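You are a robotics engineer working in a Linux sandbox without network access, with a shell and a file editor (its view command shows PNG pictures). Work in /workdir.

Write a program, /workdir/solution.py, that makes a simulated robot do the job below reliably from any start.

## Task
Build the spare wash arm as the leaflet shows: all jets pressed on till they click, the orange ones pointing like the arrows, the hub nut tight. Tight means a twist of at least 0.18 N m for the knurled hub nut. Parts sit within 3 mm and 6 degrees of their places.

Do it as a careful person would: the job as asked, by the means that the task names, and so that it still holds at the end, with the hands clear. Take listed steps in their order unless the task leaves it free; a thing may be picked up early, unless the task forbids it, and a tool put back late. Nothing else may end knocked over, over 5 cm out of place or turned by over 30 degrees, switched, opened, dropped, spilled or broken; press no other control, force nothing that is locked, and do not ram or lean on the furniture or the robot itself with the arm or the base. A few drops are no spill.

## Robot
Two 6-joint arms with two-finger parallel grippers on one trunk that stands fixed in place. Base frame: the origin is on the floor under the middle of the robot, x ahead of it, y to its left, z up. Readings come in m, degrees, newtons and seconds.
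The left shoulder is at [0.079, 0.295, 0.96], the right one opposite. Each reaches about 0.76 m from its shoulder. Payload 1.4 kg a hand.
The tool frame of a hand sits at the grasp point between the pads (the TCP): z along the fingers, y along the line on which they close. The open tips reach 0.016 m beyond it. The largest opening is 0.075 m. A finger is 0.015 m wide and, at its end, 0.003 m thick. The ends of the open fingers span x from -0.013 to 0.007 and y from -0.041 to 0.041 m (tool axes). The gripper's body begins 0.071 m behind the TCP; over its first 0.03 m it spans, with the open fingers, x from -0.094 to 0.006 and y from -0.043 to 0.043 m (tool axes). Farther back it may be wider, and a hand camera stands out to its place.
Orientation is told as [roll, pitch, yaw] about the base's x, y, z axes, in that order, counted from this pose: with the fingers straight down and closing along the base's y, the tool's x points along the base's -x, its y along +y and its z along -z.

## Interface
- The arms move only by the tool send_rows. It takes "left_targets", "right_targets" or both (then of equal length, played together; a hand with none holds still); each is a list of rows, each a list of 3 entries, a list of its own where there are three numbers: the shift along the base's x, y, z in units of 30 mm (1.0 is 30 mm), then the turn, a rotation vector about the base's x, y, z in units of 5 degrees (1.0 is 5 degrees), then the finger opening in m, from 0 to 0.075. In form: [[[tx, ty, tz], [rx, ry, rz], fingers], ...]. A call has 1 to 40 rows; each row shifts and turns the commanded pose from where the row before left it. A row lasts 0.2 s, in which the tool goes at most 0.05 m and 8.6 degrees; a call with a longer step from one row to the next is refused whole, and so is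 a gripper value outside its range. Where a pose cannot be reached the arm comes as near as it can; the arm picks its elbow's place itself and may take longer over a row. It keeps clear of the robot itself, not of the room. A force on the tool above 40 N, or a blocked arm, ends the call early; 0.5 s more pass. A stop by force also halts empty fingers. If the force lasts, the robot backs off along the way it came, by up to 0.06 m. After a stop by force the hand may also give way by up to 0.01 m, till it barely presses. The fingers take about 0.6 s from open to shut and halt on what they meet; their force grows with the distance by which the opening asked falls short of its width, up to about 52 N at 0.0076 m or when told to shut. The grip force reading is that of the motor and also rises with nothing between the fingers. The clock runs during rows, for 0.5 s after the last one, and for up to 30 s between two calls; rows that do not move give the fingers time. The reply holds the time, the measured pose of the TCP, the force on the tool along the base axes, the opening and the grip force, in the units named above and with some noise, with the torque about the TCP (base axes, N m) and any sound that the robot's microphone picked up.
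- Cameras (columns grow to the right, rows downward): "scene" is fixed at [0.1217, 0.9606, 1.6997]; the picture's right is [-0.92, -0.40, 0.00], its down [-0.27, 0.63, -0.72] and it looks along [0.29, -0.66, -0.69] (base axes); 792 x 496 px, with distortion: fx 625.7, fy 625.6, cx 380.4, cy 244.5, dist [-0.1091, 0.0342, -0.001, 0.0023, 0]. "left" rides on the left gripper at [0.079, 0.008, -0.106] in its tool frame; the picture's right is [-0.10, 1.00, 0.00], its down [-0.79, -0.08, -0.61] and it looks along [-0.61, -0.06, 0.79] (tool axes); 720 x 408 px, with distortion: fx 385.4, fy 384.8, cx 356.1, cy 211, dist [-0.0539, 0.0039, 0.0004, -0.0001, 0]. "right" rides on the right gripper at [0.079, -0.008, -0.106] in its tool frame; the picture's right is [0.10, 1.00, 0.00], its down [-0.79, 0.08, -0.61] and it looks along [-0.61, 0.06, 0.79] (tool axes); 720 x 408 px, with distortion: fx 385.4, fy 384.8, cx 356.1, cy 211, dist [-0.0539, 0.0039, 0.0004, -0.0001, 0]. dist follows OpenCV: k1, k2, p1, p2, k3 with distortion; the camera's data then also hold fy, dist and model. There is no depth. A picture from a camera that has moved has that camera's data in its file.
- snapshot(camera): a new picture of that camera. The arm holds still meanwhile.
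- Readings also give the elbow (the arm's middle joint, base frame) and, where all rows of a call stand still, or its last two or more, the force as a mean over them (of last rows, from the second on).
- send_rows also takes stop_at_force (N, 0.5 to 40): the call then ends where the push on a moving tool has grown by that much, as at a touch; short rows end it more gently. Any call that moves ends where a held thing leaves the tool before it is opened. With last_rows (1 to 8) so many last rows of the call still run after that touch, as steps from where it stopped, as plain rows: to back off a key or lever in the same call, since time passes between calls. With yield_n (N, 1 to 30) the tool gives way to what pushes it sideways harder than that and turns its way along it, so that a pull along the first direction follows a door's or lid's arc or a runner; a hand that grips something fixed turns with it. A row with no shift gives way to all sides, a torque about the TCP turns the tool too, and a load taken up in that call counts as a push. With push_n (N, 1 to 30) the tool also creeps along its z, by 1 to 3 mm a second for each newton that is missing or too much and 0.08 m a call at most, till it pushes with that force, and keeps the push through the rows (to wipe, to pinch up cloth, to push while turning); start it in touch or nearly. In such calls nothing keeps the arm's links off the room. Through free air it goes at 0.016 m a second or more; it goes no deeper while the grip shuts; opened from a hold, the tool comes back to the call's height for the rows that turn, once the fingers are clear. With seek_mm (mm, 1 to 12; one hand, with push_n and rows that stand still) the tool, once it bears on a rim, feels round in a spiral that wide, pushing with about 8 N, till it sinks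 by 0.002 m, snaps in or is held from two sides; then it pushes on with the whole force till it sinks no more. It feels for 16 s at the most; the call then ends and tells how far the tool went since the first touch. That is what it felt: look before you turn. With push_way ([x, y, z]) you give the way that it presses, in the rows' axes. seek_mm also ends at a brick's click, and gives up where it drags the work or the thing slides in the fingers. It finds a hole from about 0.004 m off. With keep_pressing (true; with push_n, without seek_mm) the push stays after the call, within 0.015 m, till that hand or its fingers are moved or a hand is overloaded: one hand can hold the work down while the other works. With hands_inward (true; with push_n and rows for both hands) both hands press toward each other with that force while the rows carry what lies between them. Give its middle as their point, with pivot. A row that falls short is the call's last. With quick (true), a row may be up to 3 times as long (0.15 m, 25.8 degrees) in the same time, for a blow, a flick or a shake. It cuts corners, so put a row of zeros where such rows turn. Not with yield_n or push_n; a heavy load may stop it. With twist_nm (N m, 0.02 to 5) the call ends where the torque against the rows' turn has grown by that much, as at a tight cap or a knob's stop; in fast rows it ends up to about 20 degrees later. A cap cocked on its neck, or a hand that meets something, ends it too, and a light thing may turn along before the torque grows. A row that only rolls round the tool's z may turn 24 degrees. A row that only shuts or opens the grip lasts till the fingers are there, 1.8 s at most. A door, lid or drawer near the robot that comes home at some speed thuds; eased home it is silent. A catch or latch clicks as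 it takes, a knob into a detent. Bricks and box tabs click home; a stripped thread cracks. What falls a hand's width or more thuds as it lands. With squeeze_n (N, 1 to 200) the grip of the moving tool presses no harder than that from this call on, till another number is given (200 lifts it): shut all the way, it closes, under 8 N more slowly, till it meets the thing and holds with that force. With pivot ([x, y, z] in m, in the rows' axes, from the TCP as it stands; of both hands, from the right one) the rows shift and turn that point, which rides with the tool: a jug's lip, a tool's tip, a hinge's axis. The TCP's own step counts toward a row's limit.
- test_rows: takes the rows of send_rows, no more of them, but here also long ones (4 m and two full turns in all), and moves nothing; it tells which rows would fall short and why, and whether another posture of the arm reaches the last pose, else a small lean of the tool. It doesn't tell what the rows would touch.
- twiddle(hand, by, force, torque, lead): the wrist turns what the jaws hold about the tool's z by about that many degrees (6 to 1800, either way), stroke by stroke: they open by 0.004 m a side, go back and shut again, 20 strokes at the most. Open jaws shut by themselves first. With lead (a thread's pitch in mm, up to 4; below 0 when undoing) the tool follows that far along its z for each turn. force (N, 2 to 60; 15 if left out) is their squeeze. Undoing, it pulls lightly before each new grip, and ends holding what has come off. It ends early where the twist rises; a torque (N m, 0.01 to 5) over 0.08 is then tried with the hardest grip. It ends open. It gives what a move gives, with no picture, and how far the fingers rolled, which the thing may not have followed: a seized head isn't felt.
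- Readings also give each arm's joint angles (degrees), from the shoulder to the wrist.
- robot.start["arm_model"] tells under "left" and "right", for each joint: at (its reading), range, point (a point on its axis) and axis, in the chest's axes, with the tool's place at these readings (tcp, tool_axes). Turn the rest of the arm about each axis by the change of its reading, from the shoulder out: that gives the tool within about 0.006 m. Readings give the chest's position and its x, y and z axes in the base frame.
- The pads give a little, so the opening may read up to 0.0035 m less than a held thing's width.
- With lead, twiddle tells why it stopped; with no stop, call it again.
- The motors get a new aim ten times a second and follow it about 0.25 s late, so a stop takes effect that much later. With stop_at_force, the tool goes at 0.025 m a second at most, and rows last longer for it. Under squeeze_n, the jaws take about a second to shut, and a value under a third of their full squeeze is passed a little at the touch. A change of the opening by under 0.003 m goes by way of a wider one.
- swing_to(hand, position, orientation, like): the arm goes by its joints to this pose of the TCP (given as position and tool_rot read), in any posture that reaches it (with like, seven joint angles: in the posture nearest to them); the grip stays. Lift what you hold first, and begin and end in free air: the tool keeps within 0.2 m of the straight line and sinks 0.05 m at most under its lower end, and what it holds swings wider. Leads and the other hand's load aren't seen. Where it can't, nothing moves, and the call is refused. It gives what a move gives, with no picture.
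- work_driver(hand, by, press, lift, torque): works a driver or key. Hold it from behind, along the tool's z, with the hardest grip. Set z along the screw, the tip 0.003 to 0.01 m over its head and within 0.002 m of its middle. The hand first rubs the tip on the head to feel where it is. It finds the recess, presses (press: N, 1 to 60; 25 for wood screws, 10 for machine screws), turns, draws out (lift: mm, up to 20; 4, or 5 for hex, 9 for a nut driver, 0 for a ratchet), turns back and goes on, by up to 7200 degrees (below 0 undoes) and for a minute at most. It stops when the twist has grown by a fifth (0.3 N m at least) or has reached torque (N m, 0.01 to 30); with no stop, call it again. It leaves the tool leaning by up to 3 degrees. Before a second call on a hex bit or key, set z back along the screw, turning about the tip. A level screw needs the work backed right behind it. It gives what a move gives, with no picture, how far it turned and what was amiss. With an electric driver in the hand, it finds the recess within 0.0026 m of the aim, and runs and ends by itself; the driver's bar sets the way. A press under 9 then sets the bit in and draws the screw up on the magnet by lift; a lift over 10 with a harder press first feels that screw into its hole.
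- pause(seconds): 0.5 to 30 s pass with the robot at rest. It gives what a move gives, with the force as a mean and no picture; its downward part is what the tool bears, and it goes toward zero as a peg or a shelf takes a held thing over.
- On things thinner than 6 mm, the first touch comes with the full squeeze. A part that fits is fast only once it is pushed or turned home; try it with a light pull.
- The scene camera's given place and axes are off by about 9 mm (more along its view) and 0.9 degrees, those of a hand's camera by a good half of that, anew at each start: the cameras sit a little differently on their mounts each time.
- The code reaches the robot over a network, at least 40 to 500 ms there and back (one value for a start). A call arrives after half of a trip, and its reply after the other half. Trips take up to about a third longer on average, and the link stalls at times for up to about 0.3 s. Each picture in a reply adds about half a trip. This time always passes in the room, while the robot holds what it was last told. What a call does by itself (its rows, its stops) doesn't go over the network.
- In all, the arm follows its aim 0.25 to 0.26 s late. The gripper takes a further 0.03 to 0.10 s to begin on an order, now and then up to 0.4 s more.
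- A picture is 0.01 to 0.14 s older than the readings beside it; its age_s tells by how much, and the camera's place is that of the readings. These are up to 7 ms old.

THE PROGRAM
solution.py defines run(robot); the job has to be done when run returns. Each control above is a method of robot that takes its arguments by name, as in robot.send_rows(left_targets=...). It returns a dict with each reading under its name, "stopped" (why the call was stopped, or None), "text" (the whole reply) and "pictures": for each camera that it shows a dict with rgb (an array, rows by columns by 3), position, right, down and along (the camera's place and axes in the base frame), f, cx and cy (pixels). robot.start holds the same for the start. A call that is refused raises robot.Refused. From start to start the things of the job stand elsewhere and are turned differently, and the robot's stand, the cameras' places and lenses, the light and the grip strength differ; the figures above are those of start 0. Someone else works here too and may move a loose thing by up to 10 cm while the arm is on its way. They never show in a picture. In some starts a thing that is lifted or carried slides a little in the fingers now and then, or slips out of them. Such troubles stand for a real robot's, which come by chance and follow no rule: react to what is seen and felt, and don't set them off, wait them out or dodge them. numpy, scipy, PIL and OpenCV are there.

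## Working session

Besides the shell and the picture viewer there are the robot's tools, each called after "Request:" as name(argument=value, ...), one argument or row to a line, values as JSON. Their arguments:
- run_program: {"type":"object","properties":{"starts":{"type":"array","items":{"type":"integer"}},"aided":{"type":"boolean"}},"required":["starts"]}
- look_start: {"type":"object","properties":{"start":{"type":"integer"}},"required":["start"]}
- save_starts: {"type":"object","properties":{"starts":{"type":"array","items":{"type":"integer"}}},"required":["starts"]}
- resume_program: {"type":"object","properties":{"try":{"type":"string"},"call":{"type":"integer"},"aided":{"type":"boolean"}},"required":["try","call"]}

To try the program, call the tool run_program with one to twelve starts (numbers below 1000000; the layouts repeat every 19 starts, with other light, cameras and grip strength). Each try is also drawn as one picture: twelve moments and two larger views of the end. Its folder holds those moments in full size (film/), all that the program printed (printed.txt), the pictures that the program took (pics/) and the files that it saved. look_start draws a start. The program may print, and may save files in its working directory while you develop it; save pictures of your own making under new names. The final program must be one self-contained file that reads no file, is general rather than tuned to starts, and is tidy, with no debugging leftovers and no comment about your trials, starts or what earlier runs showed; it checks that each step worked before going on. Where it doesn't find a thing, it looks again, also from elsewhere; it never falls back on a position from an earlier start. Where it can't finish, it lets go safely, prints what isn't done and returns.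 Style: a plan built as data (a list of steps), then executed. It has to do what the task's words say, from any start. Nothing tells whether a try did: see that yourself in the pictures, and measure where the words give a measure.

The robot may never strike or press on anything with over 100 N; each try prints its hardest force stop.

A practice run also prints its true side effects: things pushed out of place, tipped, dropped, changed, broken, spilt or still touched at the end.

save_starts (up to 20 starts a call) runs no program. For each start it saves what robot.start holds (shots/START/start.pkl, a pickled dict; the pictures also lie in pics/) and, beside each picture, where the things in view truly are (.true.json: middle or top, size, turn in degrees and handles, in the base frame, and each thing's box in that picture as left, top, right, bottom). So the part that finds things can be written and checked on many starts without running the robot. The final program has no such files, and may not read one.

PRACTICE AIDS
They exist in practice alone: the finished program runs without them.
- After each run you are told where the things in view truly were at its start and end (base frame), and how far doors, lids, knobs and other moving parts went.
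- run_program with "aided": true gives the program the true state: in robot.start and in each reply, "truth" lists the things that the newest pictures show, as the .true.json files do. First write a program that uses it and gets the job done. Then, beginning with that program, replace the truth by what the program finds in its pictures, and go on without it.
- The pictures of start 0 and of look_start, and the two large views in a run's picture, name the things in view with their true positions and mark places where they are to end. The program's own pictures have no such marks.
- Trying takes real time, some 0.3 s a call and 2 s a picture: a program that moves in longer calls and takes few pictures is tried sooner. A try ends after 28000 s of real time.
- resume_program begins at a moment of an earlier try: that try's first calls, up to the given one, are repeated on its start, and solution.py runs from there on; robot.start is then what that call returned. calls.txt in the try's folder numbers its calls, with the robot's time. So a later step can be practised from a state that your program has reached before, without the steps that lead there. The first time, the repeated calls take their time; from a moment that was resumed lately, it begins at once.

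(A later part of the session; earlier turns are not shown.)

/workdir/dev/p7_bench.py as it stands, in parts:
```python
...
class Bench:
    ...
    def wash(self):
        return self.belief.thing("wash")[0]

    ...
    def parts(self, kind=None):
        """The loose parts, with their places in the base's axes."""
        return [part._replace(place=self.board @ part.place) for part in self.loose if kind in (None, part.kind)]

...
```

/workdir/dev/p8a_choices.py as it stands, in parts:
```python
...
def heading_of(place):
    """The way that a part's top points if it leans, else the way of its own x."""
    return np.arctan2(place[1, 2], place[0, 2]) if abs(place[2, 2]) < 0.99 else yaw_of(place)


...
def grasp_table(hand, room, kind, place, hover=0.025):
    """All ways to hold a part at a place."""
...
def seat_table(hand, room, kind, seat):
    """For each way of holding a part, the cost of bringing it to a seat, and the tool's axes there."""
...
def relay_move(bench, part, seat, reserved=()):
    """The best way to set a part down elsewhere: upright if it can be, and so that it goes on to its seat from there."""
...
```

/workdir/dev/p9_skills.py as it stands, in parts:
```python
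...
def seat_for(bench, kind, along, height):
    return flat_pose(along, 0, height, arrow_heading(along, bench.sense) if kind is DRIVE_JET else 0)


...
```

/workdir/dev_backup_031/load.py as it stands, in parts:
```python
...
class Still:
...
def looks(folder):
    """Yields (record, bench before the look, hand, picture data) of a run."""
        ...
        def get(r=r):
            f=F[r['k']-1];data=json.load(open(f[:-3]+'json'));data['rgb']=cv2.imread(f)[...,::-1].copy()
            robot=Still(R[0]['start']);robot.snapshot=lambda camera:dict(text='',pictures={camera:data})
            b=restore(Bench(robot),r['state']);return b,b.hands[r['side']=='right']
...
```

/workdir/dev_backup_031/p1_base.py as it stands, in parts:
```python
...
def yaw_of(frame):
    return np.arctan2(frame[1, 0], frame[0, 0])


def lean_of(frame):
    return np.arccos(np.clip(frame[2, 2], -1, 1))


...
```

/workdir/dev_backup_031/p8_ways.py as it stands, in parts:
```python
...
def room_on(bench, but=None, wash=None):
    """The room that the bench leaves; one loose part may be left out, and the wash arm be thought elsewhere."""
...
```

Request:
run_program(
  starts=[208,193,197,204,194,211,212,213,214,215],
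  aided=true,
)

```text
start 208: the program ran to its end; ended at 815 s after 443 calls; force stops 0; side effects: none; picture: runs/032_start208/film.png
truly, at the start (base frame, m): drive jet middle [0.509, 0.054, 0.756], turned -178.0 degrees; slip ring middle [0.356, 0.127, 0.752], turned -10.0 degrees; bearing collar middle [0.429, -0.03, 0.754], turned 135.0 degrees; hub seal middle [0.537, -0.329, 0.752], turned 151.0 degrees; round jet middle [0.449, 0.184, 0.756], turned -11.0 degrees; round jet middle [0.408, 0.152, 0.756], turned -54.0 degrees; round jet middle [0.376, -0.382, 0.748], turned -92.0 degrees; round jet middle [0.431, -0.202, 0.756], turned 54.0 degrees; drive jet middle [0.382, -0.207, 0.756], turned 147.0 degrees; knurled hub nut middle [0.363, -0.114, 0.756], turned -69.0 degrees; green work board middle [0.53, -0.05, 0.744], turned -90.0 degrees; spare wash arm middle [0.565, -0.05, 0.778], turned -90.0 degrees
truly, at the end (base frame, m): drive jet middle [0.501, 0.061, 0.772], turned 76.0 degrees; slip ring middle [0.456, -0.108, 0.768], turned -52.0 degrees; bearing collar middle [0.456, -0.108, 0.778], turned 111.0 degrees; hub seal middle [0.456, -0.108, 0.788], turned 146.0 degrees; round jet middle [0.483, 0.007, 0.772], turned -22.0 degrees; round jet middle [0.471, -0.045, 0.772], turned -76.0 degrees; round jet middle [0.429, -0.223, 0.772], turned -84.0 degrees; round jet middle [0.441, -0.171, 0.772], turned 44.0 degrees; drive jet middle [0.411, -0.277, 0.772], turned -103.0 degrees; knurled hub nut middle [0.456, -0.108, 0.8], turned -93.0 degrees; spare wash arm middle [0.456, -0.108, 0.778], turned -103.0 degrees
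The hub nut holds 0.48 N m.
end 443 calls 99 pics 1397 s real 74 cpu; votes 14095

start 193: the program ran to its end; ended at 705 s after 383 calls; force stops 0; side effects: none; picture: runs/032_start193/film.png
truly, at the start (base frame, m): drive jet middle [0.39, 0.057, 0.756], turned 14.0 degrees; slip ring middle [0.353, 0.14, 0.752], turned -105.0 degrees; bearing collar middle [0.422, -0.046, 0.754], turned 32.0 degrees; hub seal middle [0.531, 0.263, 0.752], turned -148.0 degrees; round jet middle [0.361, -0.02, 0.756], turned -171.0 degrees; round jet middle [0.432, 0.213, 0.756], turned 48.0 degrees; round jet middle [0.45, 0.138, 0.756], turned 121.0 degrees; round jet middle [0.609, -0.358, 0.748], turned -152.0 degrees; drive jet middle [0.581, -0.258, 0.756], turned -42.0 degrees; knurled hub nut middle [0.411, -0.265, 0.756], turned 113.0 degrees; green work board middle [0.53, 0.0, 0.744], turned -90.0 degrees; spare wash arm middle [0.565, 0.0, 0.778], turned -90.0 degrees
truly, at the end (base frame, m): drive jet middle [0.518, 0.059, 0.772], turned 85.0 degrees; slip ring middle [0.501, -0.115, 0.768], turned -149.0 degrees; bearing collar middle [0.501, -0.115, 0.778], turned 27.0 degrees; hub seal middle [0.501, -0.115, 0.788], turned 166.0 degrees; round jet middle [0.497, -0.18, 0.772], turned 153.0 degrees; round jet middle [0.509, 0.002, 0.772], turned 34.0 degrees; round jet middle [0.506, -0.05, 0.772], turned 114.0 degrees; round jet middle [0.493, -0.233, 0.772], turned -124.0 degrees; drive jet middle [0.484, -0.29, 0.772], turned -93.0 degrees; knurled hub nut middle [0.501, -0.115, 0.8], turned 118.0 degrees; spare wash arm middle [0.501, -0.115, 0.778], turned -94.0 degrees
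The hub nut holds 0.47 N m.
end 383 calls 86 pics 1210 s real 61 cpu; votes 16840

start 197: the program ran to its end; ended at 956 s after 461 calls; force stops 0; side effects: none; picture: runs/032_start197/film.png
truly, at the start (base frame, m): drive jet middle [0.534, -0.03, 0.756], turned -98.0 degrees; slip ring middle [0.413, 0.001, 0.752], turned 116.0 degrees; bearing collar middle [0.419, -0.123, 0.754], turned -74.0 degrees; hub seal middle [0.397, -0.28, 0.751], turned -79.0 degrees; round jet middle [0.499, 0.149, 0.756], turned 95.0 degrees; round jet middle [0.547, 0.23, 0.748], turned -131.0 degrees; round jet middle [0.493, -0.459, 0.748], turned -18.0 degrees; round jet middle [0.504, -0.132, 0.756], turned -148.0 degrees; drive jet middle [0.453, -0.361, 0.756], turned -47.0 degrees; knurled hub nut middle [0.538, -0.205, 0.756], turned -164.0 degrees; green work board middle [0.58, -0.1, 0.744], turned -90.0 degrees; spare wash arm middle [0.615, -0.1, 0.778], turned -90.0 degrees
truly, at the end (base frame, m): drive jet middle [0.515, 0.023, 0.772], turned 84.0 degrees; slip ring middle [0.491, -0.15, 0.768], turned 90.0 degrees; bearing collar middle [0.491, -0.15, 0.778], turned -61.0 degrees; hub seal middle [0.491, -0.15, 0.788], turned 32.0 degrees; round jet middle [0.498, -0.086, 0.772], turned 81.0 degrees; round jet middle [0.504, -0.033, 0.772], turned -158.0 degrees; round jet middle [0.479, -0.268, 0.772], turned 7.0 degrees; round jet middle [0.484, -0.215, 0.772], turned -153.0 degrees; drive jet middle [0.467, -0.324, 0.772], turned -96.0 degrees; knurled hub nut middle [0.491, -0.15, 0.8], turned -165.0 degrees; spare wash arm middle [0.491, -0.15, 0.778], turned -96.0 degrees
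The hub nut holds 0.48 N m.
end 461 calls 104 pics 1540 s real 73 cpu; votes 19953

start 204: the program ran to its end; ended at 978 s after 495 calls; force stops 0; side effects: none; picture: runs/032_start204/film.png
truly, at the start (base frame, m): drive jet middle [0.437, 0.244, 0.756], turned 56.0 degrees; slip ring middle [0.526, 0.185, 0.752], turned -14.0 degrees; bearing collar middle [0.509, 0.385, 0.746], turned 1.0 degrees; hub seal middle [0.421, 0.02, 0.752], turned 71.0 degrees; round jet middle [0.439, 0.167, 0.756], turned 1.0 degrees; round jet middle [0.416, 0.349, 0.749], turned -1.0 degrees; round jet middle [0.635, -0.2, 0.756], turned -161.0 degrees; round jet middle [0.591, -0.209, 0.756], turned -147.0 degrees; drive jet middle [0.51, -0.163, 0.756], turned 81.0 degrees; knurled hub nut middle [0.556, -0.287, 0.748], turned -78.0 degrees; green work board middle [0.58, 0.05, 0.744], turned -90.0 degrees; spare wash arm middle [0.615, 0.05, 0.778], turned -90.0 degrees
truly, at the end (base frame, m): drive jet middle [0.441, 0.127, 0.772], turned 90.0 degrees; slip ring middle [0.439, -0.048, 0.768], turned -44.0 degrees; bearing collar middle [0.439, -0.047, 0.778], turned -52.0 degrees; hub seal middle [0.439, -0.048, 0.788], turned 57.0 degrees; round jet middle [0.438, 0.017, 0.772], turned 0.0 degrees; round jet middle [0.437, 0.07, 0.772], turned -35.0 degrees; round jet middle [0.441, -0.113, 0.772], turned -140.0 degrees; round jet middle [0.442, -0.165, 0.772], turned -138.0 degrees; drive jet middle [0.437, -0.223, 0.772], turned -88.0 degrees; knurled hub nut middle [0.439, -0.048, 0.8], turned -58.0 degrees; spare wash arm middle [0.439, -0.048, 0.778], turned -89.0 degrees
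208 the drive jet does not lie as noted
The hub nut holds 0.43 N m.
end 495 calls 109 pics 1560 s real 85 cpu; votes 16069

start 194: the program ran to its end; ended at 274 s after 172 calls; force stops 0; side effects: none; picture: runs/032_start194/film.png
truly, at the start (base frame, m): drive jet middle [0.324, 0.096, 0.756], turned 21.0 degrees; slip ring middle [0.36, 0.306, 0.752], turned -46.0 degrees; bearing collar middle [0.4, 0.07, 0.754], turned -90.0 degrees; hub seal middle [0.441, -0.056, 0.752], turned -165.0 degrees; round jet middle [0.391, -0.027, 0.756], turned -137.0 degrees; round jet middle [0.526, 0.312, 0.756], turned -80.0 degrees; round jet middle [0.328, 0.029, 0.756], turned -178.0 degrees; round jet middle [0.327, -0.074, 0.756], turned -27.0 degrees; drive jet middle [0.443, 0.165, 0.756], turned 58.0 degrees; knurled hub nut middle [0.308, -0.023, 0.756], turned 101.0 degrees; green work board middle [0.48, 0.05, 0.744], turned -90.0 degrees; spare wash arm middle [0.515, 0.05, 0.778], turned -90.0 degrees
truly, at the end (base frame, m): drive jet middle [0.324, 0.096, 0.756], turned 21.0 degrees; slip ring middle [0.36, 0.306, 0.752], turned -46.0 degrees; bearing collar middle [0.4, 0.07, 0.754], turned -90.0 degrees; hub seal middle [0.441, -0.056, 0.752], turned -165.0 degrees; round jet middle [0.517, -0.016, 0.772], turned -128.0 degrees; round jet middle [0.518, 0.167, 0.772], turned -77.0 degrees; round jet middle [0.518, 0.114, 0.772], turned -168.0 degrees; round jet middle [0.517, -0.069, 0.772], turned -38.0 degrees; drive jet middle [0.479, 0.222, 0.756], turned 1.0 degrees; knurled hub nut middle [0.308, -0.023, 0.756], turned 101.0 degrees; spare wash arm middle [0.518, 0.049, 0.778], turned -90.0 degrees; green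 work board middle [0.48, 0.05, 0.744], turned -90.0 degrees; leaflet middle [0.826, 0.087, 0.873], turned -84.0 degrees
150 the drive jet does not lie as noted
153 the drive jet cannot be reached
156 the drive jet cannot be reached
159 the drive jet cannot be reached
162 the drive jet cannot be reached
165 the drive jet cannot be reached
168 the drive jet cannot be reached
171 the drive jet cannot be reached
NOT DONE press on drive jet 1
end 172 calls 45 pics 474 s real 51 cpu; votes 11399

start 211: the program ran to its end; ended at 934 s after 490 calls; force stops 0; side effects: none; picture: runs/032_start211/film.png
truly, at the start (base frame, m): drive jet middle [0.413, 0.227, 0.756], turned 71.0 degrees; slip ring middle [0.467, 0.116, 0.752], turned 89.0 degrees; bearing collar middle [0.527, 0.288, 0.752], turned -36.0 degrees; hub seal middle [0.444, 0.042, 0.752], turned -93.0 degrees; round jet middle [0.461, 0.266, 0.756], turned -100.0 degrees; round jet middle [0.388, 0.03, 0.751], turned -50.0 degrees; round jet middle [0.416, -0.331, 0.748], turned -54.0 degrees; round jet middle [0.423, -0.231, 0.756], turned -164.0 degrees; drive jet middle [0.514, -0.122, 0.756], turned 122.0 degrees; knurled hub nut middle [0.526, 0.061, 0.756], turned 1.0 degrees; green work board middle [0.58, 0.0, 0.744], turned -90.0 degrees; spare wash arm middle [0.615, 0.0, 0.778], turned -90.0 degrees
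truly, at the end (base frame, m): drive jet middle [0.503, 0.02, 0.772], turned 91.0 degrees; slip ring middle [0.502, -0.155, 0.768], turned 62.0 degrees; bearing collar middle [0.502, -0.155, 0.778], turned -171.0 degrees; hub seal middle [0.502, -0.155, 0.788], turned -80.0 degrees; round jet middle [0.499, -0.037, 0.772], turned -118.0 degrees; round jet middle [0.5, -0.09, 0.772], turned -81.0 degrees; round jet middle [0.504, -0.273, 0.772], turned -21.0 degrees; round jet middle [0.503, -0.22, 0.772], turned -151.0 degrees; drive jet middle [0.499, -0.33, 0.772], turned -89.0 degrees; knurled hub nut middle [0.501, -0.155, 0.8], turned -10.0 degrees; spare wash arm middle [0.501, -0.155, 0.778], turned -89.0 degrees
156 the round jet does not lie as noted
The hub nut holds 0.44 N m.
end 490 calls 115 pics 1524 s real 96 cpu; votes 18725

start 212: the program ran to its end; ended at 803 s after 424 calls; force stops 0; side effects: none; picture: runs/032_start212/film.png
truly, at the start (base frame, m): drive jet middle [0.39, 0.057, 0.756], turned 14.0 degrees; slip ring middle [0.353, 0.14, 0.752], turned -105.0 degrees; bearing collar middle [0.422, -0.046, 0.754], turned 32.0 degrees; hub seal middle [0.531, 0.263, 0.752], turned -148.0 degrees; round jet middle [0.361, -0.02, 0.756], turned -171.0 degrees; round jet middle [0.432, 0.213, 0.756], turned 48.0 degrees; round jet middle [0.45, 0.138, 0.756], turned 121.0 degrees; round jet middle [0.609, -0.357, 0.748], turned -152.0 degrees; drive jet middle [0.582, -0.258, 0.756], turned -42.0 degrees; knurled hub nut middle [0.411, -0.265, 0.756], turned 113.0 degrees
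truly, at the end (base frame, m): drive jet middle [0.495, 0.062, 0.772], turned 91.0 degrees; slip ring middle [0.494, -0.113, 0.768], turned -145.0 degrees; bearing collar middle [0.494, -0.113, 0.778], turned 52.0 degrees; hub seal middle [0.494, -0.113, 0.788], turned 175.0 degrees; round jet middle [0.495, -0.178, 0.772], turned 160.0 degrees; round jet middle [0.491, 0.005, 0.772], turned 37.0 degrees; round jet middle [0.492, -0.048, 0.772], turned -176.0 degrees; round jet middle [0.497, -0.231, 0.772], turned -130.0 degrees; drive jet middle [0.493, -0.288, 0.772], turned -89.0 degrees; knurled hub nut middle [0.494, -0.113, 0.8], turned 123.0 degrees; spare wash arm middle [0.494, -0.113, 0.778], turned -89.0 degrees
58 the round jet does not lie as noted
The hub nut holds 0.43 N m.
end 424 calls 96 pics 1334 s real 66 cpu; votes 21800

start 213: the program ran to its end; ended at 713 s after 396 calls; force stops 0; side effects: none; picture: runs/032_start213/film.png
truly, at the start (base frame, m): drive jet middle [0.324, 0.096, 0.756], turned 21.0 degrees; slip ring middle [0.36, 0.306, 0.752], turned -46.0 degrees; bearing collar middle [0.4, 0.07, 0.754], turned -90.0 degrees; hub seal middle [0.441, -0.056, 0.752], turned -165.0 degrees; round jet middle [0.391, -0.027, 0.756], turned -137.0 degrees; round jet middle [0.526, 0.312, 0.756], turned -80.0 degrees; round jet middle [0.328, 0.029, 0.756], turned -178.0 degrees; round jet middle [0.327, -0.074, 0.756], turned -27.0 degrees; drive jet middle [0.443, 0.165, 0.756], turned 58.0 degrees; knurled hub nut middle [0.308, -0.023, 0.756], turned 101.0 degrees; green work board middle [0.48, 0.05, 0.744], turned -90.0 degrees; spare wash arm middle [0.515, 0.05, 0.778], turned -90.0 degrees
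truly, at the end (base frame, m): drive jet middle [0.489, -0.054, 0.772], turned -87.0 degrees; slip ring middle [0.487, 0.121, 0.768], turned -62.0 degrees; bearing collar middle [0.488, 0.121, 0.778], turned -67.0 degrees; hub seal middle [0.487, 0.121, 0.788], turned 180.0 degrees; round jet middle [0.49, 0.056, 0.772], turned -123.0 degrees; round jet middle [0.483, 0.239, 0.772], turned -78.0 degrees; round jet middle [0.485, 0.186, 0.772], turned -165.0 degrees; round jet middle [0.492, 0.003, 0.772], turned -25.0 degrees; drive jet middle [0.486, 0.296, 0.772], turned 91.0 degrees; knurled hub nut middle [0.487, 0.121, 0.8], turned 101.0 degrees; spare wash arm middle [0.487, 0.121, 0.778], turned -88.0 degrees; green work board middle [0.48, 0.05, 0.744], turned -90.0 degrees
The hub nut holds 0.49 N m.
end 396 calls 87 pics 1248 s real 63 cpu; votes 19282

start 214: the program ran to its end; ended at 959 s after 495 calls; force stops 0; side effects: none; picture: runs/032_start214/film.png
truly, at the start (base frame, m): drive jet middle [0.417, 0.015, 0.756], turned 35.0 degrees; slip ring middle [0.545, 0.222, 0.752], turned -13.0 degrees; bearing collar middle [0.526, 0.111, 0.754], turned -156.0 degrees; hub seal middle [0.628, -0.204, 0.752], turned -75.0 degrees; round jet middle [0.416, 0.302, 0.756], turned -108.0 degrees; round jet middle [0.493, 0.205, 0.756], turned -34.0 degrees; round jet middle [0.425, 0.12, 0.756], turned -161.0 degrees; round jet middle [0.421, -0.211, 0.756], turned 9.0 degrees; drive jet middle [0.537, -0.133, 0.756], turned 23.0 degrees; knurled hub nut middle [0.413, -0.068, 0.756], turned -55.0 degrees; green work board middle [0.58, 0.05, 0.744], turned -90.0 degrees; spare wash arm middle [0.615, 0.05, 0.778],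 turned -90.0 degrees
truly, at the end (base frame, m): drive jet middle [0.482, 0.3, 0.772], turned 90.0 degrees; slip ring middle [0.481, 0.125, 0.768], turned -23.0 degrees; bearing collar middle [0.482, 0.125, 0.778], turned -147.0 degrees; hub seal middle [0.482, 0.125, 0.788], turned -47.0 degrees; round jet middle [0.478, 0.243, 0.772], turned -115.0 degrees; round jet middle [0.48, 0.19, 0.772], turned -34.0 degrees; round jet middle [0.483, 0.061, 0.772], turned -161.0 degrees; round jet middle [0.484, 0.008, 0.772], turned 31.0 degrees; drive jet middle [0.481, -0.05, 0.772], turned -88.0 degrees; knurled hub nut middle [0.481, 0.125, 0.8], turned -78.0 degrees; spare wash arm middle [0.481, 0.125, 0.778], turned -89.0 degrees
The hub nut holds 0.50 N m.
end 495 calls 112 pics 1574 s real 83 cpu; votes 20286

start 215: the program ran to its end; ended at 746 s after 422 calls; force stops 0; side effects: none; picture: runs/032_start215/film.png
truly, at the start (base frame, m): drive jet middle [0.325, 0.166, 0.756], turned 170.0 degrees; slip ring middle [0.447, 0.217, 0.752], turned 9.0 degrees; bearing collar middle [0.386, 0.316, 0.754], turned -16.0 degrees; hub seal middle [0.375, -0.002, 0.752], turned -90.0 degrees; round jet middle [0.434, 0.011, 0.756], turned -126.0 degrees; round jet middle [0.322, -0.044, 0.756], turned 90.0 degrees; round jet middle [0.325, 0.048, 0.756], turned 1.0 degrees; round jet middle [0.523, -0.22, 0.756], turned 27.0 degrees; drive jet middle [0.335, -0.121, 0.756], turned -64.0 degrees; knurled hub nut middle [0.375, -0.07, 0.756], turned -90.0 degrees; green work board middle [0.48, 0.05, 0.744], turned -90.0 degrees; spare wash arm middle [0.515, 0.05, 0.778], turned -90.0 degrees
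truly, at the end (base frame, m): slip ring middle [0.462, 0.082, 0.768], turned -11.0 degrees; bearing collar middle [0.463, 0.082, 0.778], turned -47.0 degrees; hub seal middle [0.462, 0.082, 0.788], turned -92.0 degrees; round jet middle [0.464, 0.147, 0.772], turned -99.0 degrees; round jet middle [0.461, 0.017, 0.772], turned 71.0 degrees; round jet middle [0.465, 0.2, 0.772], turned 31.0 degrees; round jet middle [0.46, -0.036, 0.772], turned 49.0 degrees; drive jet middle [0.454, -0.093, 0.772], turned -91.0 degrees; knurled hub nut middle [0.462, 0.082, 0.8], turned -72.0 degrees; spare wash arm middle [0.462, 0.082, 0.778], turned -91.0 degrees; green work board middle [0.48, 0.05, 0.744], turned -90.0 degrees
56 the round jet does not lie as noted
The hub nut holds 0.47 N m.
end 422 calls 94 pics 1280 s real 67 cpu; votes 15711
```

```bash
cd /workdir/runs; for d in 032_*; do echo $d $(grep -E "^      st .* (roll|bear_down) " $d/log.txt | tail -n 18 | awk '{printf "%s/%s/%s ", $5,$7,$9}'); done | cut -c1-330; grep -v "^        " 032_start194/log.txt | tail -n 32 | cut -c1-200; ls 032_start194/*.jpg
```

```text
032_start193 14.1/-0.03/79.4 11.0/-0.02/-77.5 13.0/0.06/80.4 12.2/0.01/-78.4 13.7/0.03/80.6 13.9/-0.04/-78.5 14.2/0.06/79.8 14.6/0.03/-78.6 1.5/-0.01/-10.2 17.6/0.02/-10.1 18.4/0.11/-10.0 19.6/0.17/-9.4 20.0/0.21/-8.7 19.9/0.3/-7.5 18.9/0.31/-6.5 17.7/0.38/-5.3 19.3/0.47/-4.6 19.4/0.54/-3.6
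032_start194
032_start197 13.7/-0.03/-76.9 13.3/0.06/80.8 12.9/0.04/-76.7 16.1/0.06/82.0 13.1/0.04/-77.3 13.5/0.07/81.2 13.1/-0.01/-77.3 2.2/-0.01/-11.7 21.1/-0.03/-11.9 19.6/0.08/-11.6 20.0/0.13/-11.2 20.2/0.16/-10.3 20.4/0.26/-9.2 19.6/0.31/-8.2 19.6/0.35/-6.9 19.9/0.4/-6.1 19.0/0.48/-5.1 20.9/0.55/-4.1
032_start204 16.1/0.04/80.7 13.1/-0.05/-79.8 14.8/0.01/78.7 12.1/0.0/-81.4 15.3/0.04/76.1 11.7/-0.02/-80.4 13.1/-0.01/77.5 13.5/0.06/-80.0 0.4/-0.04/-18.6 19.6/0.05/-18.5 18.9/0.04/-18.4 19.9/0.13/-17.7 19.4/0.2/-16.8 19.7/0.25/-15.9 18.8/0.26/-14.9 20.5/0.38/-13.8 19.9/0.43/-12.9 19.3/0.49/-11.9
032_start208 15.6/0.07/80.3 13.1/0.03/-78.7 13.7/0.04/79.3 12.5/0.0/-78.7 13.8/0.05/79.5 13.8/0.02/-78.6 16.2/0.09/79.7 14.1/0.01/-77.4 0.4/-0.01/-10.6 21.1/-0.01/-10.8 20.8/0.09/-10.6 19.7/0.19/-10.3 21.9/0.24/-9.3 21.5/0.28/-8.3 21.5/0.35/-7.3 20.4/0.41/-6.4 20.4/0.48/-5.3 20.7/0.51/-4.4
032_start211 13.2/0.03/-79.9 15.6/0.05/78.4 13.5/0.05/-79.1 15.8/0.04/78.8 13.2/0.02/-79.8 15.6/0.05/79.0 11.7/0.02/-80.0 14.1/0.02/77.9 11.9/-0.07/-80.5 13.6/-0.04/76.8 15.4/0.03/-80.1 1.0/-0.02/-13.2 18.8/-0.02/-13.3 20.7/0.09/-13.2 21.1/0.29/-13.0 21.3/0.31/-12.5 20.9/0.44/-11.7 19.7/0.52/-10.9
032_start212 11.0/0.04/-78.0 13.9/0.04/80.3 13.0/-0.04/-78.4 14.2/0.06/79.8 13.3/-0.02/-78.4 14.6/0.03/80.4 10.8/0.03/-78.9 14.6/0.04/79.6 14.1/0.05/-78.0 1.5/-0.06/-16.6 19.6/0.02/-16.6 19.2/0.08/-16.4 19.2/0.17/-16.3 20.7/0.28/-15.4 18.7/0.34/-14.2 18.4/0.37/-13.4 19.5/0.43/-12.5 19.6/0.53/-11.6
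032_start213 12.7/0.02/80.5 12.8/0.06/-78.2 12.7/0.05/80.4 15.4/0.02/-78.3 10.7/-0.03/80.3 14.9/0.02/-77.7 11.1/-0.01/79.8 13.8/0.04/-79.3 11.5/0.01/80.3 -0.4/-0.04/23.8 20.0/-0.03/23.8 19.1/0.06/23.7 19.4/0.15/23.4 19.1/0.28/22.3 18.2/0.25/21.2 18.9/0.3/20.0 19.4/0.49/19.1 19.9/0.5/18.2
032_start214 12.1/0.01/80.5 15.5/0.04/-77.1 13.8/0.05/80.5 14.5/0.06/-77.5 13.9/-0.01/81.3 15.0/0.03/-77.1 14.0/0.01/80.4 1.1/-0.04/21.7 19.6/0.06/21.7 18.6/0.1/21.6 19.8/0.16/20.9 18.6/0.19/19.8 20.5/0.23/18.9 19.3/0.3/17.6 20.9/0.35/16.8 18.9/0.42/15.8 19.4/0.5/14.9 18.6/0.52/13.9
032_start215 12.4/-0.03/84.2 13.6/0.02/-73.0 13.0/0.05/81.8 13.9/0.06/-75.9 12.5/-0.01/82.4 15.0/0.11/-74.8 12.6/-0.04/82.5 0.7/-0.05/19.9 19.9/-0.07/19.9 19.5/0.1/19.7 18.2/0.17/19.2 19.6/0.2/18.1 19.7/0.25/17.2 19.9/0.28/15.9 19.9/0.44/15.0 20.0/0.4/14.1 20.8/0.47/13.2 20.9/0.57/12.2
    inspect 153 drive jet None 24.0 []
  TROUBLE 153 the drive jet cannot be reached
    inspect 156 drive jet None 16.0 []
    inspect 156 drive jet None 19.2 []
    inspect 156 drive jet None 22.4 []
    inspect 156 drive jet None 24.0 []
  TROUBLE 156 the drive jet cannot be reached
    inspect 159 drive jet None 16.0 []
    inspect 159 drive jet None 19.2 []
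    inspect 159 drive jet None 22.4 []
    inspect 159 drive jet None 24.0 []
  TROUBLE 159 the drive jet cannot be reached
    inspect 162 drive jet None 16.0 []
    inspect 162 drive jet None 19.2 []
    inspect 162 drive jet None 22.4 []
    inspect 162 drive jet None 24.0 []
  TROUBLE 162 the drive jet cannot be reached
    inspect 165 drive jet None 16.0 []
    inspect 165 drive jet None 19.2 []
    inspect 165 drive jet None 22.4 []
    inspect 165 drive jet None 24.0 []
  TROUBLE 165 the drive jet cannot be reached
    inspect 168 drive jet None 16.0 []
    inspect 168 drive jet None 19.2 []
    inspect 168 drive jet None 22.4 []
    inspect 168 drive jet None 24.0 []
  TROUBLE 168 the drive jet cannot be reached
    inspect 171 drive jet None 16.0 []
    inspect 171 drive jet None 19.2 []
    inspect 171 drive jet None 22.4 []
    inspect 171 drive jet None 24.0 []
  TROUBLE 171 the drive jet cannot be reached
032_start194/o0150_trouble.jpg
032_start194/o0153_trouble.jpg
032_start194/o0156_trouble.jpg
032_start194/o0159_trouble.jpg
032_start194/o0162_trouble.jpg
032_start194/o0165_trouble.jpg
032_start194/o0168_trouble.jpg
032_start194/o0171_trouble.jpg
```

```bash
cd /workdir/dev; python t58.py 032 | cut -c1-230; grep -A40 "^tighten" /workdir/runs/032_start208/log.txt | grep -v "^      >" | cut -c1-150 | head -70
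```

```text
197 round jet 2 1 [0.3,0.6,14] tr(0.8,1.5,7|1) tr(1.2,1.7,7|0) tr(2.1,3.3,8|3) li(-1.0,-1.6,20|-0)
204 he hub seal 1 [0.1,-0.2,33] tr(0.2,-0.3,23|4) le(0.2,-0.3,23|5) le(-0.0,-0.4,23|7) le(-0.0,-0.4,23|9) li(0.1,0.3,35|-0)
204 the hub nut 1 [0.4,-0.7,19] tr(-0.7,1.3,18|1) le(-0.8,1.4,14|1) le(-1.1,1.9,11|0) tr(-1.0,1.3,12|-0) le(-1.0,1.3,12|0) le(-1.4,2.0,11|1) tr(-1.2,1.7,12|0) li(-1.2,1.7,38|-1)
208 round jet 1 1 [0.5,0.7,13] tr(1.3,1.6,7|1) tr(1.2,2.4,7|4) tr(1.1,3.0,7|1) li(-0.3,-1.9,24|-2)
208 round jet 1 2 [0.3,0.6,18] tr(1.2,2.9,7|0) tr(1.3,3.9,8|4) tr(1.4,3.4,8|2) li(1.6,1.6,25|-0)
211 he hub seal 1 [0.2,-0.8,28] tr(0.7,-1.7,23|3) le(0.6,-1.5,23|4) le(0.6,-1.4,23|5) le(0.4,-1.1,23|7) le(0.3,-0.8,22|9) li(-0.3,-0.6,38|-0)
212 round jet 2 1 [0.2,-0.1,17] tr(0.5,1.1,7|0) le(1.0,1.9,6|0) tr(1.3,3.6,7|0) tr(1.2,2.7,7|1) li(0.7,0.9,24|-1)
212 round jet 2 2 [0.1,1.0,14] tr(1.1,2.1,7|-0) tr(1.1,2.3,7|3) tr(1.3,3.0,6|1) li(0.1,-0.1,22|-2)
212 round jet 2 3 [0.5,0.2,13] tr(1.2,1.9,7|4) tr(1.4,2.8,7|4) tr(1.6,3.0,7|4) li(0.2,0.4,22|-1)
212 round jet 3 1 [0.8,-0.3,11] tr(-1.6,2.9,10|0) tr(-1.7,2.9,8|0) tr(-1.7,3.3,7|2) li(-0.1,1.6,29|-1)
213 round jet 2 1 [0.6,0.6,13] tr(1.6,2.1,7|1) tr(1.1,2.0,6|1) tr(1.3,2.9,6|2) li(-0.0,0.5,23|-1)
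213 ring collar 1 [0.0,-0.8,36] tr(0.1,-0.9,35|2) le(0.1,-0.7,34|4) le(0.2,-0.4,34|5) le(0.2,-0.4,34|4) le(0.2,-0.4,33|7) le(0.0,-0.9,33|9) li(0.2,0.3,53|-1)
214 round jet 4 1 [0.1,-0.1,11] tr(-0.2,1.6,7|1) tr(-0.6,1.5,7|0) tr(-0.5,1.7,7|1) li(-0.8,0.8,23|-1)
214 he hub seal 1 [-0.4,0.2,28] tr(-1.2,0.7,23|1) le(-1.9,1.5,21|1) tr(-1.7,1.6,21|0) tr(-1.4,1.7,20|0) li(-0.8,0.1,41|-0)
214 he hub seal 2 [-0.5,0.3,26] tr(-1.0,0.5,23|0) le(-2.2,1.8,21|0) tr(-1.4,1.2,22|-0) le(-1.3,1.4,23|-0) le(-2.4,2.1,23|-0) tr(0.2,0.2,23|-0) le(-0.7,1.0,23|-1) le(-1.6,1.9,22|1) li(-0.4,-0.4,38|-0)
215 ring collar 1 [-0.4,-0.2,42] tr(-0.1,0.0,35|4) le(-0.1,0.1,35|7) le(-0.0,0.0,34|8) li(0.4,-0.8,51|-1)
82 94
tighten the hub nut [369 calls 608s cpu 58]
    inspect 371 hub nut [ 0.4   0.13  0.06  0.12 -0.29 -0.  ] 52.4 ['[0.0 0.0 61] y23 T0']
      st 375 bear_down push 13.5 twist 0.02 roll -78.7 aim -78.6
      st 376 roll push 15.3 twist 0.08 roll 80.6 aim 80.5
    inspect 380 hub nut [ 0.64  0.11 -0.94  0.01  0.18  0.  ] 52.4 ['[0.0 0.0 59] y211 T0']
      st 384 bear_down push 13.1 twist 0.0 roll -76.7 aim -76.5
      st 385 roll push 15.0 twist 0.04 roll 82.4 aim 82.6
    inspect 389 hub nut [ 0.7   0.14 -1.37 -0.16  0.49  0.  ] 51.5 ['[0.0 0.0 58] y40 T0']
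      st 392 bear_down push 13.5 twist 0.07 roll -78.3 aim -78.0
      st 393 roll push 15.6 twist 0.07 roll 80.3 aim 81.0
    inspect 397 hub nut [ 0.78  0.2  -1.38 -0.05  0.64  0.  ] 50.1 ['[0.0 0.0 57] y228 T0']
      st 402 bear_down push 13.1 twist 0.03 roll -78.7 aim -78.7
      st 403 roll push 13.7 twist 0.04 roll 79.3 aim 80.3
    inspect 407 hub nut [ 0.69  0.05 -1.69  0.07  0.03 -0.  ] 48.7 ['[0.0 0.0 55] y57 T0']
      st 410 bear_down push 12.5 twist 0.0 roll -78.7 aim -78.6
      st 411 roll push 13.8 twist 0.05 roll 79.5 aim 80.4
    inspect 415 hub nut [ 0.76  0.06 -1.31  0.08  0.02  0.  ] 47.0 ['[0.0 0.0 54] y247 T0']
      st 418 bear_down push 13.8 twist 0.02 roll -78.6 aim -78.4
      st 419 roll push 16.2 twist 0.09 roll 79.7 aim 80.5
    inspect 423 hub nut [ 0.47  0.14 -1.5   0.17  0.1  -0.  ] 45.7 ['[0.0 0.0 52] y77 T0']
      st 428 bear_down push 14.1 twist 0.01 roll -77.4 aim -77.2
      st 429 roll push 0.4 twist -0.01 roll -10.6 aim -10.6
      st 430 bear_down push 21.1 twist -0.01 roll -10.8 aim -10.6
      st 431 roll push 20.8 twist 0.09 roll -10.6 aim -9.3
      st 432 roll push 19.7 twist 0.19 roll -10.3 aim -7.9
      st 433 roll push 21.9 twist 0.24 roll -9.3 aim -6.5
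      st 434 roll push 21.5 twist 0.28 roll -8.3 aim -5.2
      st 435 roll push 21.5 twist 0.35 roll -7.3 aim -3.8
      st 436 roll push 20.4 twist 0.41 roll -6.4 aim -2.4
      st 437 roll push 20.4 twist 0.48 roll -5.3 aim -1.1
      st 438 roll push 20.7 twist 0.51 roll -4.4 aim 0.3
    wind 0.48
    inspect 442 hub nut [ 0.53 -0.17 -0.33  0.14 -0.22  0.  ] 44.2 ['[0.0 0.0 52] y10 T0']
take the hands away [442 calls 808s cpu 74]
```

```bash
cd /workdir/dev; cat t52.py; sed -i 's/030_/032_/' t52.py; python t52.py 2>&1 | cut -c1-300
```

```text
exec(open('/workdir/dev/load.py').read())
for d in sorted(glob.glob('/workdir/runs/030_*')):
    out=[];last=None
    for r in records(d):
        if r['what']=='step' and any(w in r['name'] for w in('tighten','slip ring','round jet 1')): out.append('|'+r['name'].split()[-2][:4] if 'tighten' not in r['name'] else '|TIGHT')
        if r['what']=='look':
            W=[t for t in r['truth'] if 'wash arm' in t['name']]
            if W and (last is None or abs(W[0]['yaw']-last)>=1): last=W[0]['yaw'];out.append(f"{r['n']}:{last:.0f}")
    print(d[-3:],r.get('side'),' '.join(out))
193 None 5:-90 |jet 211:-89 |slip |TIGHT 327:-90 339:-92 357:-91 382:-94
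194 left 5:-90 |jet
197 None 5:-90 67:-91 |jet 272:-90 |slip |TIGHT 421:-89 460:-96
204 None 5:-90 55:-89 |jet |slip |TIGHT 425:-90 494:-89
208 None 5:-90 |jet |slip |TIGHT 442:-103
211 None 5:-90 52:-89 |jet 218:-90 260:-89 287:-90 |slip 395:-89 |TIGHT 427:-90 465:-91 489:-89
212 None 5:-90 |jet |slip |TIGHT 389:-89
213 None 5:-90 |jet |slip |TIGHT 354:-89 379:-88
214 None 5:-90 |jet 94:-91 297:-90 |slip |TIGHT 459:-89
215 None 5:-90 |jet 228:-91 |slip |TIGHT 375:-92 421:-91
```

View /workdir/runs/032_start194/o0153_trouble.jpg

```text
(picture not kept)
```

```bash
cd /workdir/dev; cat > t60.py <<'EOF'
exec(open('/workdir/dev/load.py').read())
L=list(looks('/workdir/runs/032_start194'));r,get=L[-1];b,h=get()
for p in b.parts(): print(p.kind.name,p.stance,round(p.score,2),p.place[:3,3]*1e3,np.degrees(heading_of(p.place)).round(),np.degrees(lean_of(p.place)).round())
print(b.wash[:3,3],np.degrees(yaw_of(b.wash)))
seat=b.wash@seat_for(b,DRIVE_JET,OUTER_PEGS[0],DECK);print(seat[:3,3],np.degrees(yaw_of(seat)))
for p in b.parts(DRIVE_JET):
    room=room_on(b,but=p)
    for h in b.hands:
        t=grasp_table(h,room,p.kind,p.place);s=seat_table(h,room,p.kind,seat)[0]
        print(h.side,p.place[:2,3],'grasp',t.cost.min(),(t.cost<NEVER).sum(),'seat',s.min(),'both',(t.cost+s).min())
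        print([ (int(np.degrees(YAWS[i])),int(np.degrees(TILTS[j]))) for i,j in np.argwhere(t.cost<NEVER)][:40])
    try: print(relay_move(b,p,seat).cost)
    except Trouble as e: print(e)
EOF
python t60.py; grep -v "^        " /workdir/runs/032_start194/log.txt | grep -A14 "^press on drive jet 1" | cut -c1-200
```

```text
hub seal flat 0.91 [427.8  -52.92 748.04] -0.0 0.0
slip ring flat 0.84 [344.24 309.69 748.25] 0.0 0.0
drive jet flat 0.97 [307.27 104.58 748.36] -69.0 0.0
hub nut flat 0.65 [294.93 -19.01 747.96] 0.0 0.0
bearing collar flat 0.85 [386.25  72.24 747.49] -0.0 0.0
drive jet lying 0.7 [458.73 234.66 757.67] -89.0 89.0
[0.5  0.05 0.75] -89.76374176133827
[0.5  0.23 0.76] 0.23625823866173487
left [0.31 0.1 ] grasp 0.0015060342973090511 344 seat 0.25822906575541865 both 0.319833905148152
[(0, -25), (0, -20), (0, -14), (0, -10), (0, -5), (0, 0), (0, 5), (0, 10), (0, 14), (0, 20), (0, 25), (0, 29), (0, 35), (0, 40), (10, -25), (10, -20), (10, -14), (10, -10), (10, -5), (10, 0), (10, 5), (10, 10), (10, 14), (10, 20), (10, 25), (10, 29), (20, -25), (20, -20), (20, -14), (20, -10), (20, -5), (20, 0), (20, 5), (20, 10), (20, 14), (20, 20), (20, 25), (29, -25), (29, -20), (29, -14)]
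right [0.31 0.1 ] grasp 0.03264515007810173 263 seat 3006.5562060984525 both 3009.6370795657895
[(10, -29), (10, -25), (10, -20), (10, -14), (10, -10), (10, -5), (10, 0), (10, 5), (20, -29), (20, -25), (20, -20), (20, -14), (20, -10), (20, -5), (20, 0), (20, 5), (20, 10), (20, 14), (20, 20), (29, -29), (29, -25), (29, -20), (29, -14), (29, -10), (29, -5), (29, 0), (29, 5), (29, 10), (29, 14), (29, 20), (29, 25), (29, 29), (40, -25), (40, -20), (40, -14), (40, -10), (40, -5), (40, 0), (40, 5), (40, 10)]
0.25026294850820563
left [0.46 0.23] grasp 1002.6015549506046 0 seat 0.25822906575541865 both 1006.9256859433087
[]
right [0.46 0.23] grasp 1006.3513732728497 0 seat 3006.5562060984525 both 5103.324467063998
[]
the drive jet cannot be reached
press on drive jet 1 [145 calls 219s cpu 29]
  pick 145 left drive jet flat 0.96 [423.94 171.87 747.85] h-31 cost 0.8 y-31 t-0 -> y0 t-0 False
  TROUBLE 150 the drive jet does not lie as noted
    inspect 153 drive jet None 16.0 []
    inspect 153 drive jet None 19.2 []
    inspect 153 drive jet None 22.4 []
    inspect 153 drive jet None 24.0 []
  TROUBLE 153 the drive jet cannot be reached
    inspect 156 drive jet None 16.0 []
    inspect 156 drive jet None 19.2 []
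    inspect 156 drive jet None 22.4 []
    inspect 156 drive jet None 24.0 []
  TROUBLE 156 the drive jet cannot be reached
    inspect 159 drive jet None 16.0 []
    inspect 159 drive jet None 19.2 []
```

```bash
cd /workdir/dev; cat p6a_parts.py
```

```text
# ---------------------------------------------------------------- finding loose parts

# The ranges of log(red / green), log(blue / green) and log(green) within which a colour may be a part's.
SHADES = {
    "blue": ((-2, -0.15), (0.17, 2), (0, 6)), "orange": ((0.15, 1.4), (-3, -0.5), (3.3, 6)),
    "red": ((0.4, 3), (-0.75, 0.3), (0, 6)), "yellow": ((-0.15, 0.42), (-3, -0.4), (3.8, 6)),
    "white": ((-0.15, 0.12), (-0.16, 0.15), (4.95, 6)), "black": ((-0.3, 0.22), (-0.17, 0.3), (0, 5.15)),
}
CELL = 0.0025

Sighting = namedtuple("Sighting", "kind stance place score")


def has_shade(colours, tone):
    red, green, blue = np.moveaxis(np.log(np.maximum(colours, 0) + 4), -1, 0)
    return np.all([(low < value) & (value < high) for value, (low, high) in zip((red - green, blue - green, green), SHADES[tone])], axis=0)


def blobs(view, kind):
    """The places in a top view that stand out on nearly all sides like a kind of part, the clearest first."""
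    colours, shown, points = view
    radii = np.hypot(*np.mgrid[-14:15, -14:15]) * CELL

    def mean_over(inner, outer):
        kernel = ((radii >= inner) & (radii <= outer)).astype(np.float32)
        total, share = (cv2.filter2D(layer.astype(np.float32), -1, kernel / kernel.sum(), borderType=cv2.BORDER_CONSTANT)
                        for layer in (colours * shown[..., None], shown))
        return total / np.maximum(share, 0.01)[..., None], share

    def tone_of(means):
        return channels(means) @ TONES[kind.tone]

    inside, share = mean_over(kind.bore + 0.001 if kind.bore else 0, kind.radius - 0.001)
    patch, patch_share = mean_over(0, 0.004)
    tone = np.where(patch_share > 0.5, tone_of(patch), np.nan)
    around = np.sort([np.roll(tone, np.rint(step[:2] / CELL).astype(int), (0, 1)) for step in circle(kind.radius + 0.012, 12)[0]], axis=0)
    counted = np.maximum(np.sum(np.isfinite(around), axis=0) - 3, 0)
    standing_out = tone_of(inside) - np.take_along_axis(around, counted[None], axis=0)[0] > (8 if kind is COLLAR else 12)
    likely = standing_out & has_shade(inside, kind.tone) & (share > 0.7)
    contrast = ((tone_of(inside) - tone_of(mean_over(kind.radius + 0.002, kind.radius + 0.008)[0])) * likely).astype(np.float32)
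    peaks = (contrast > 6) & (contrast == cv2.dilate(contrast, (radii < kind.radius + 0.008).astype(np.uint8)))
    return points[peaks][np.argsort(-contrast[peaks])]


@lru_cache(maxsize=None)
def stances(kind):
    """The ways that a part may lie: a name, how likely it is, its doubt in degrees, and the turns to try."""
    ways = np.radians(np.arange(0, 360, 30))
    spins = turns(UP, ways if kind is DRIVE_JET else [0])
    free = 12 if kind is DRIVE_JET else 0.1
    leans = [rot(0.42 * np.array([np.cos(way), np.sin(way), 0])) for way in ways[::2]]
    result = [("flat", 1.0, (0.3, 0.3, free), list(turns(UP, np.radians(np.arange(0, 360, 10))) if kind is DRIVE_JET else spins)),
              ("leaning", 0.95, (10, 10, free), [a @ b for a in leans for b in spins])]
    if not kind.bore:
        rolls = turns(UP, np.radians([75, 180, -75] if kind is DRIVE_JET else [0]))
        result += [("lying", 0.9, (12, 8 if kind is DRIVE_JET else 1, free),
                    [a @ rot((0, np.pi / 2, 0)) @ b for a in turns(UP, ways) for b in rolls]),
                   ("upturned", 0.87, (0.3, 0.3, free), [rot((np.pi, 0, 0)) @ spin for spin in spins])]
    return result


def half_height(kind, matrix):
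    return kind.radius * np.sin(lean_of(matrix)) + kind.height / 2 * abs(matrix[2, 2])


def middle_of(kind, place):
    return apply(place, UP * kind.height / 2)


def colours_round(picture, place, radius, height, least=9):
    """The colours on a circle round a part's axis; black if too little of it is in view."""
    pixels = picture.project(apply(place, circle(radius, 16)[0] + UP * height))
    pixels = pixels[picture.shows(pixels)]
    return picture.colours(pixels) if len(pixels) >= least else np.zeros((1, 3))


def ends_agree(picture, place):
    """Whether the end of a jet that shows is the one it is taken for; None if no end shows."""
    rise = unit(inv(place)[:3, 3] - UP * ROUND_JET.height / 2)[2]
    inner, outer = (np.median(colours_round(picture, place, radius, ROUND_JET.height * (rise > 0)).max(axis=1)) for radius in (0.0038, 0.0075))
    return None if abs(rise) < 0.3 or outer < 5 else bool(inner < 0.62 * outer) == bool(rise < 0)


def looks_right(picture, kind, place, least=9):
    """How well the colours agree with a part at a place (in the camera's axes), from 0 to 1."""
    if kind.bore:
        face = colours_round(picture, place, (kind.radius + kind.bore) / 2, kind.height * (inv(place)[2, 3] > 0), least)
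        return float(has_shade(face, kind.tone).mean() > 0.6)
    if has_shade(colours_round(picture, place, 0.006, kind.height / 2, least), kind.tone).mean() < 0.35:
        return 0.0
    return {True: 1.0, None: 0.97, False: 0.8}[ends_agree(picture, place)]


def rests_right(kind, stance, place, height_at):
    """How well the ground bears a part that lies so, from 0 to 1."""
    middle = middle_of(kind, place)
    under = height_at(middle + circle(kind.radius * (1.1 if stance == "leaning" else 0.7), 12)[0])
    if stance == "leaning":
        return 1.0 if np.ptp(under) > 0.003 and lean_of(place) > 0.12 else 0.75
    level = middle[2] - half_height(kind, place)
    return 1.0 if under.max() < level + 0.003 and height_at(middle, 0.003) > level - 0.003 else 0.75


def end_for_end(place):
    """A jet's place with its ends swapped."""
    return place @ pose(UP * ROUND_JET.height, rot((np.pi, 0, 0)))


def make_out(picture, kind, point, height_at, before=None):
    """How a part lies that is seen toward a point; None if there is none. An earlier sighting of it is tried first."""
    eye, view, model = picture.camera[:3, 3], inv(picture.camera), partial(part_edges, kind)
    pixels_per_metre = picture.focal[0] / apply(view, point)[2]
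    levels = np.unique(height_at(point + circle(kind.radius + 0.01, 12)[0]))
    best = Sighting(kind, None, None, 0.0)
    as_before = [(stance, 1.05 * liking, doubt, [before.place[:3, :3]]) for stance, liking, doubt, _ in stances(kind)
                 if before and before.stance == stance]
    for stance, liking, turn_doubt, matrices in as_before + stances(kind):
        if best.score > (0.86 if len(levels) > 1 or stance == "flat" else 0.6 if stance == "leaning" else 0.72):
            continue
        for level in levels[:1] if stance == "leaning" else levels:
            middles = [eye + (point - eye) * (level + half_height(kind, matrix) - eye[2]) / (point[2] - eye[2]) for matrix in matrices]
            guesses = [view @ pose(middle - matrix[:, 2] * kind.height / 2, matrix) for middle, matrix in zip(middles, matrices)]
            slid = slide_outline(picture, model, guesses, 0.011 * pixels_per_metre, 1 if pixels_per_metre < 1700 else 2)
            for start, guess in slid[:4 if stance == "lying" else 2]:
                axes = np.kron(np.eye(2), (picture.camera @ guess)[:3, :3].T)
                covariance = axes @ spread((0.008, 0.008, 0.003 if stance == "leaning" else 0.0007), 0) @ axes.T
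                fit = fit_outline(picture, model, start, guess, covariance + spread(0, turn_doubt), (5, 3, 2, 2))
                if stance == "lying" and kind is ROUND_JET and ends_agree(picture, fit.place) is False:
                    fit = fit_outline(picture, model, end_for_end(fit.place), end_for_end(guess), covariance + spread(0, turn_doubt), (3, 2, 2))
                place, seen = picture.camera @ fit.place, fit.count / len(model(inv(fit.place)[:3, 3]))
                score = liking * fit.support * min(0.3 + seen, 1) / (1 + (fit.strain / 5) ** 4)
                if score > best.score:
                    score *= max(looks_right(picture, kind, fit.place), 0.65 if before else 0) * rests_right(kind, stance, place, height_at)
                    best = max(best, Sighting(kind, stance, place, score), key=lambda sighting: sighting.score)
    return best if best.score > 0.5 else None
```

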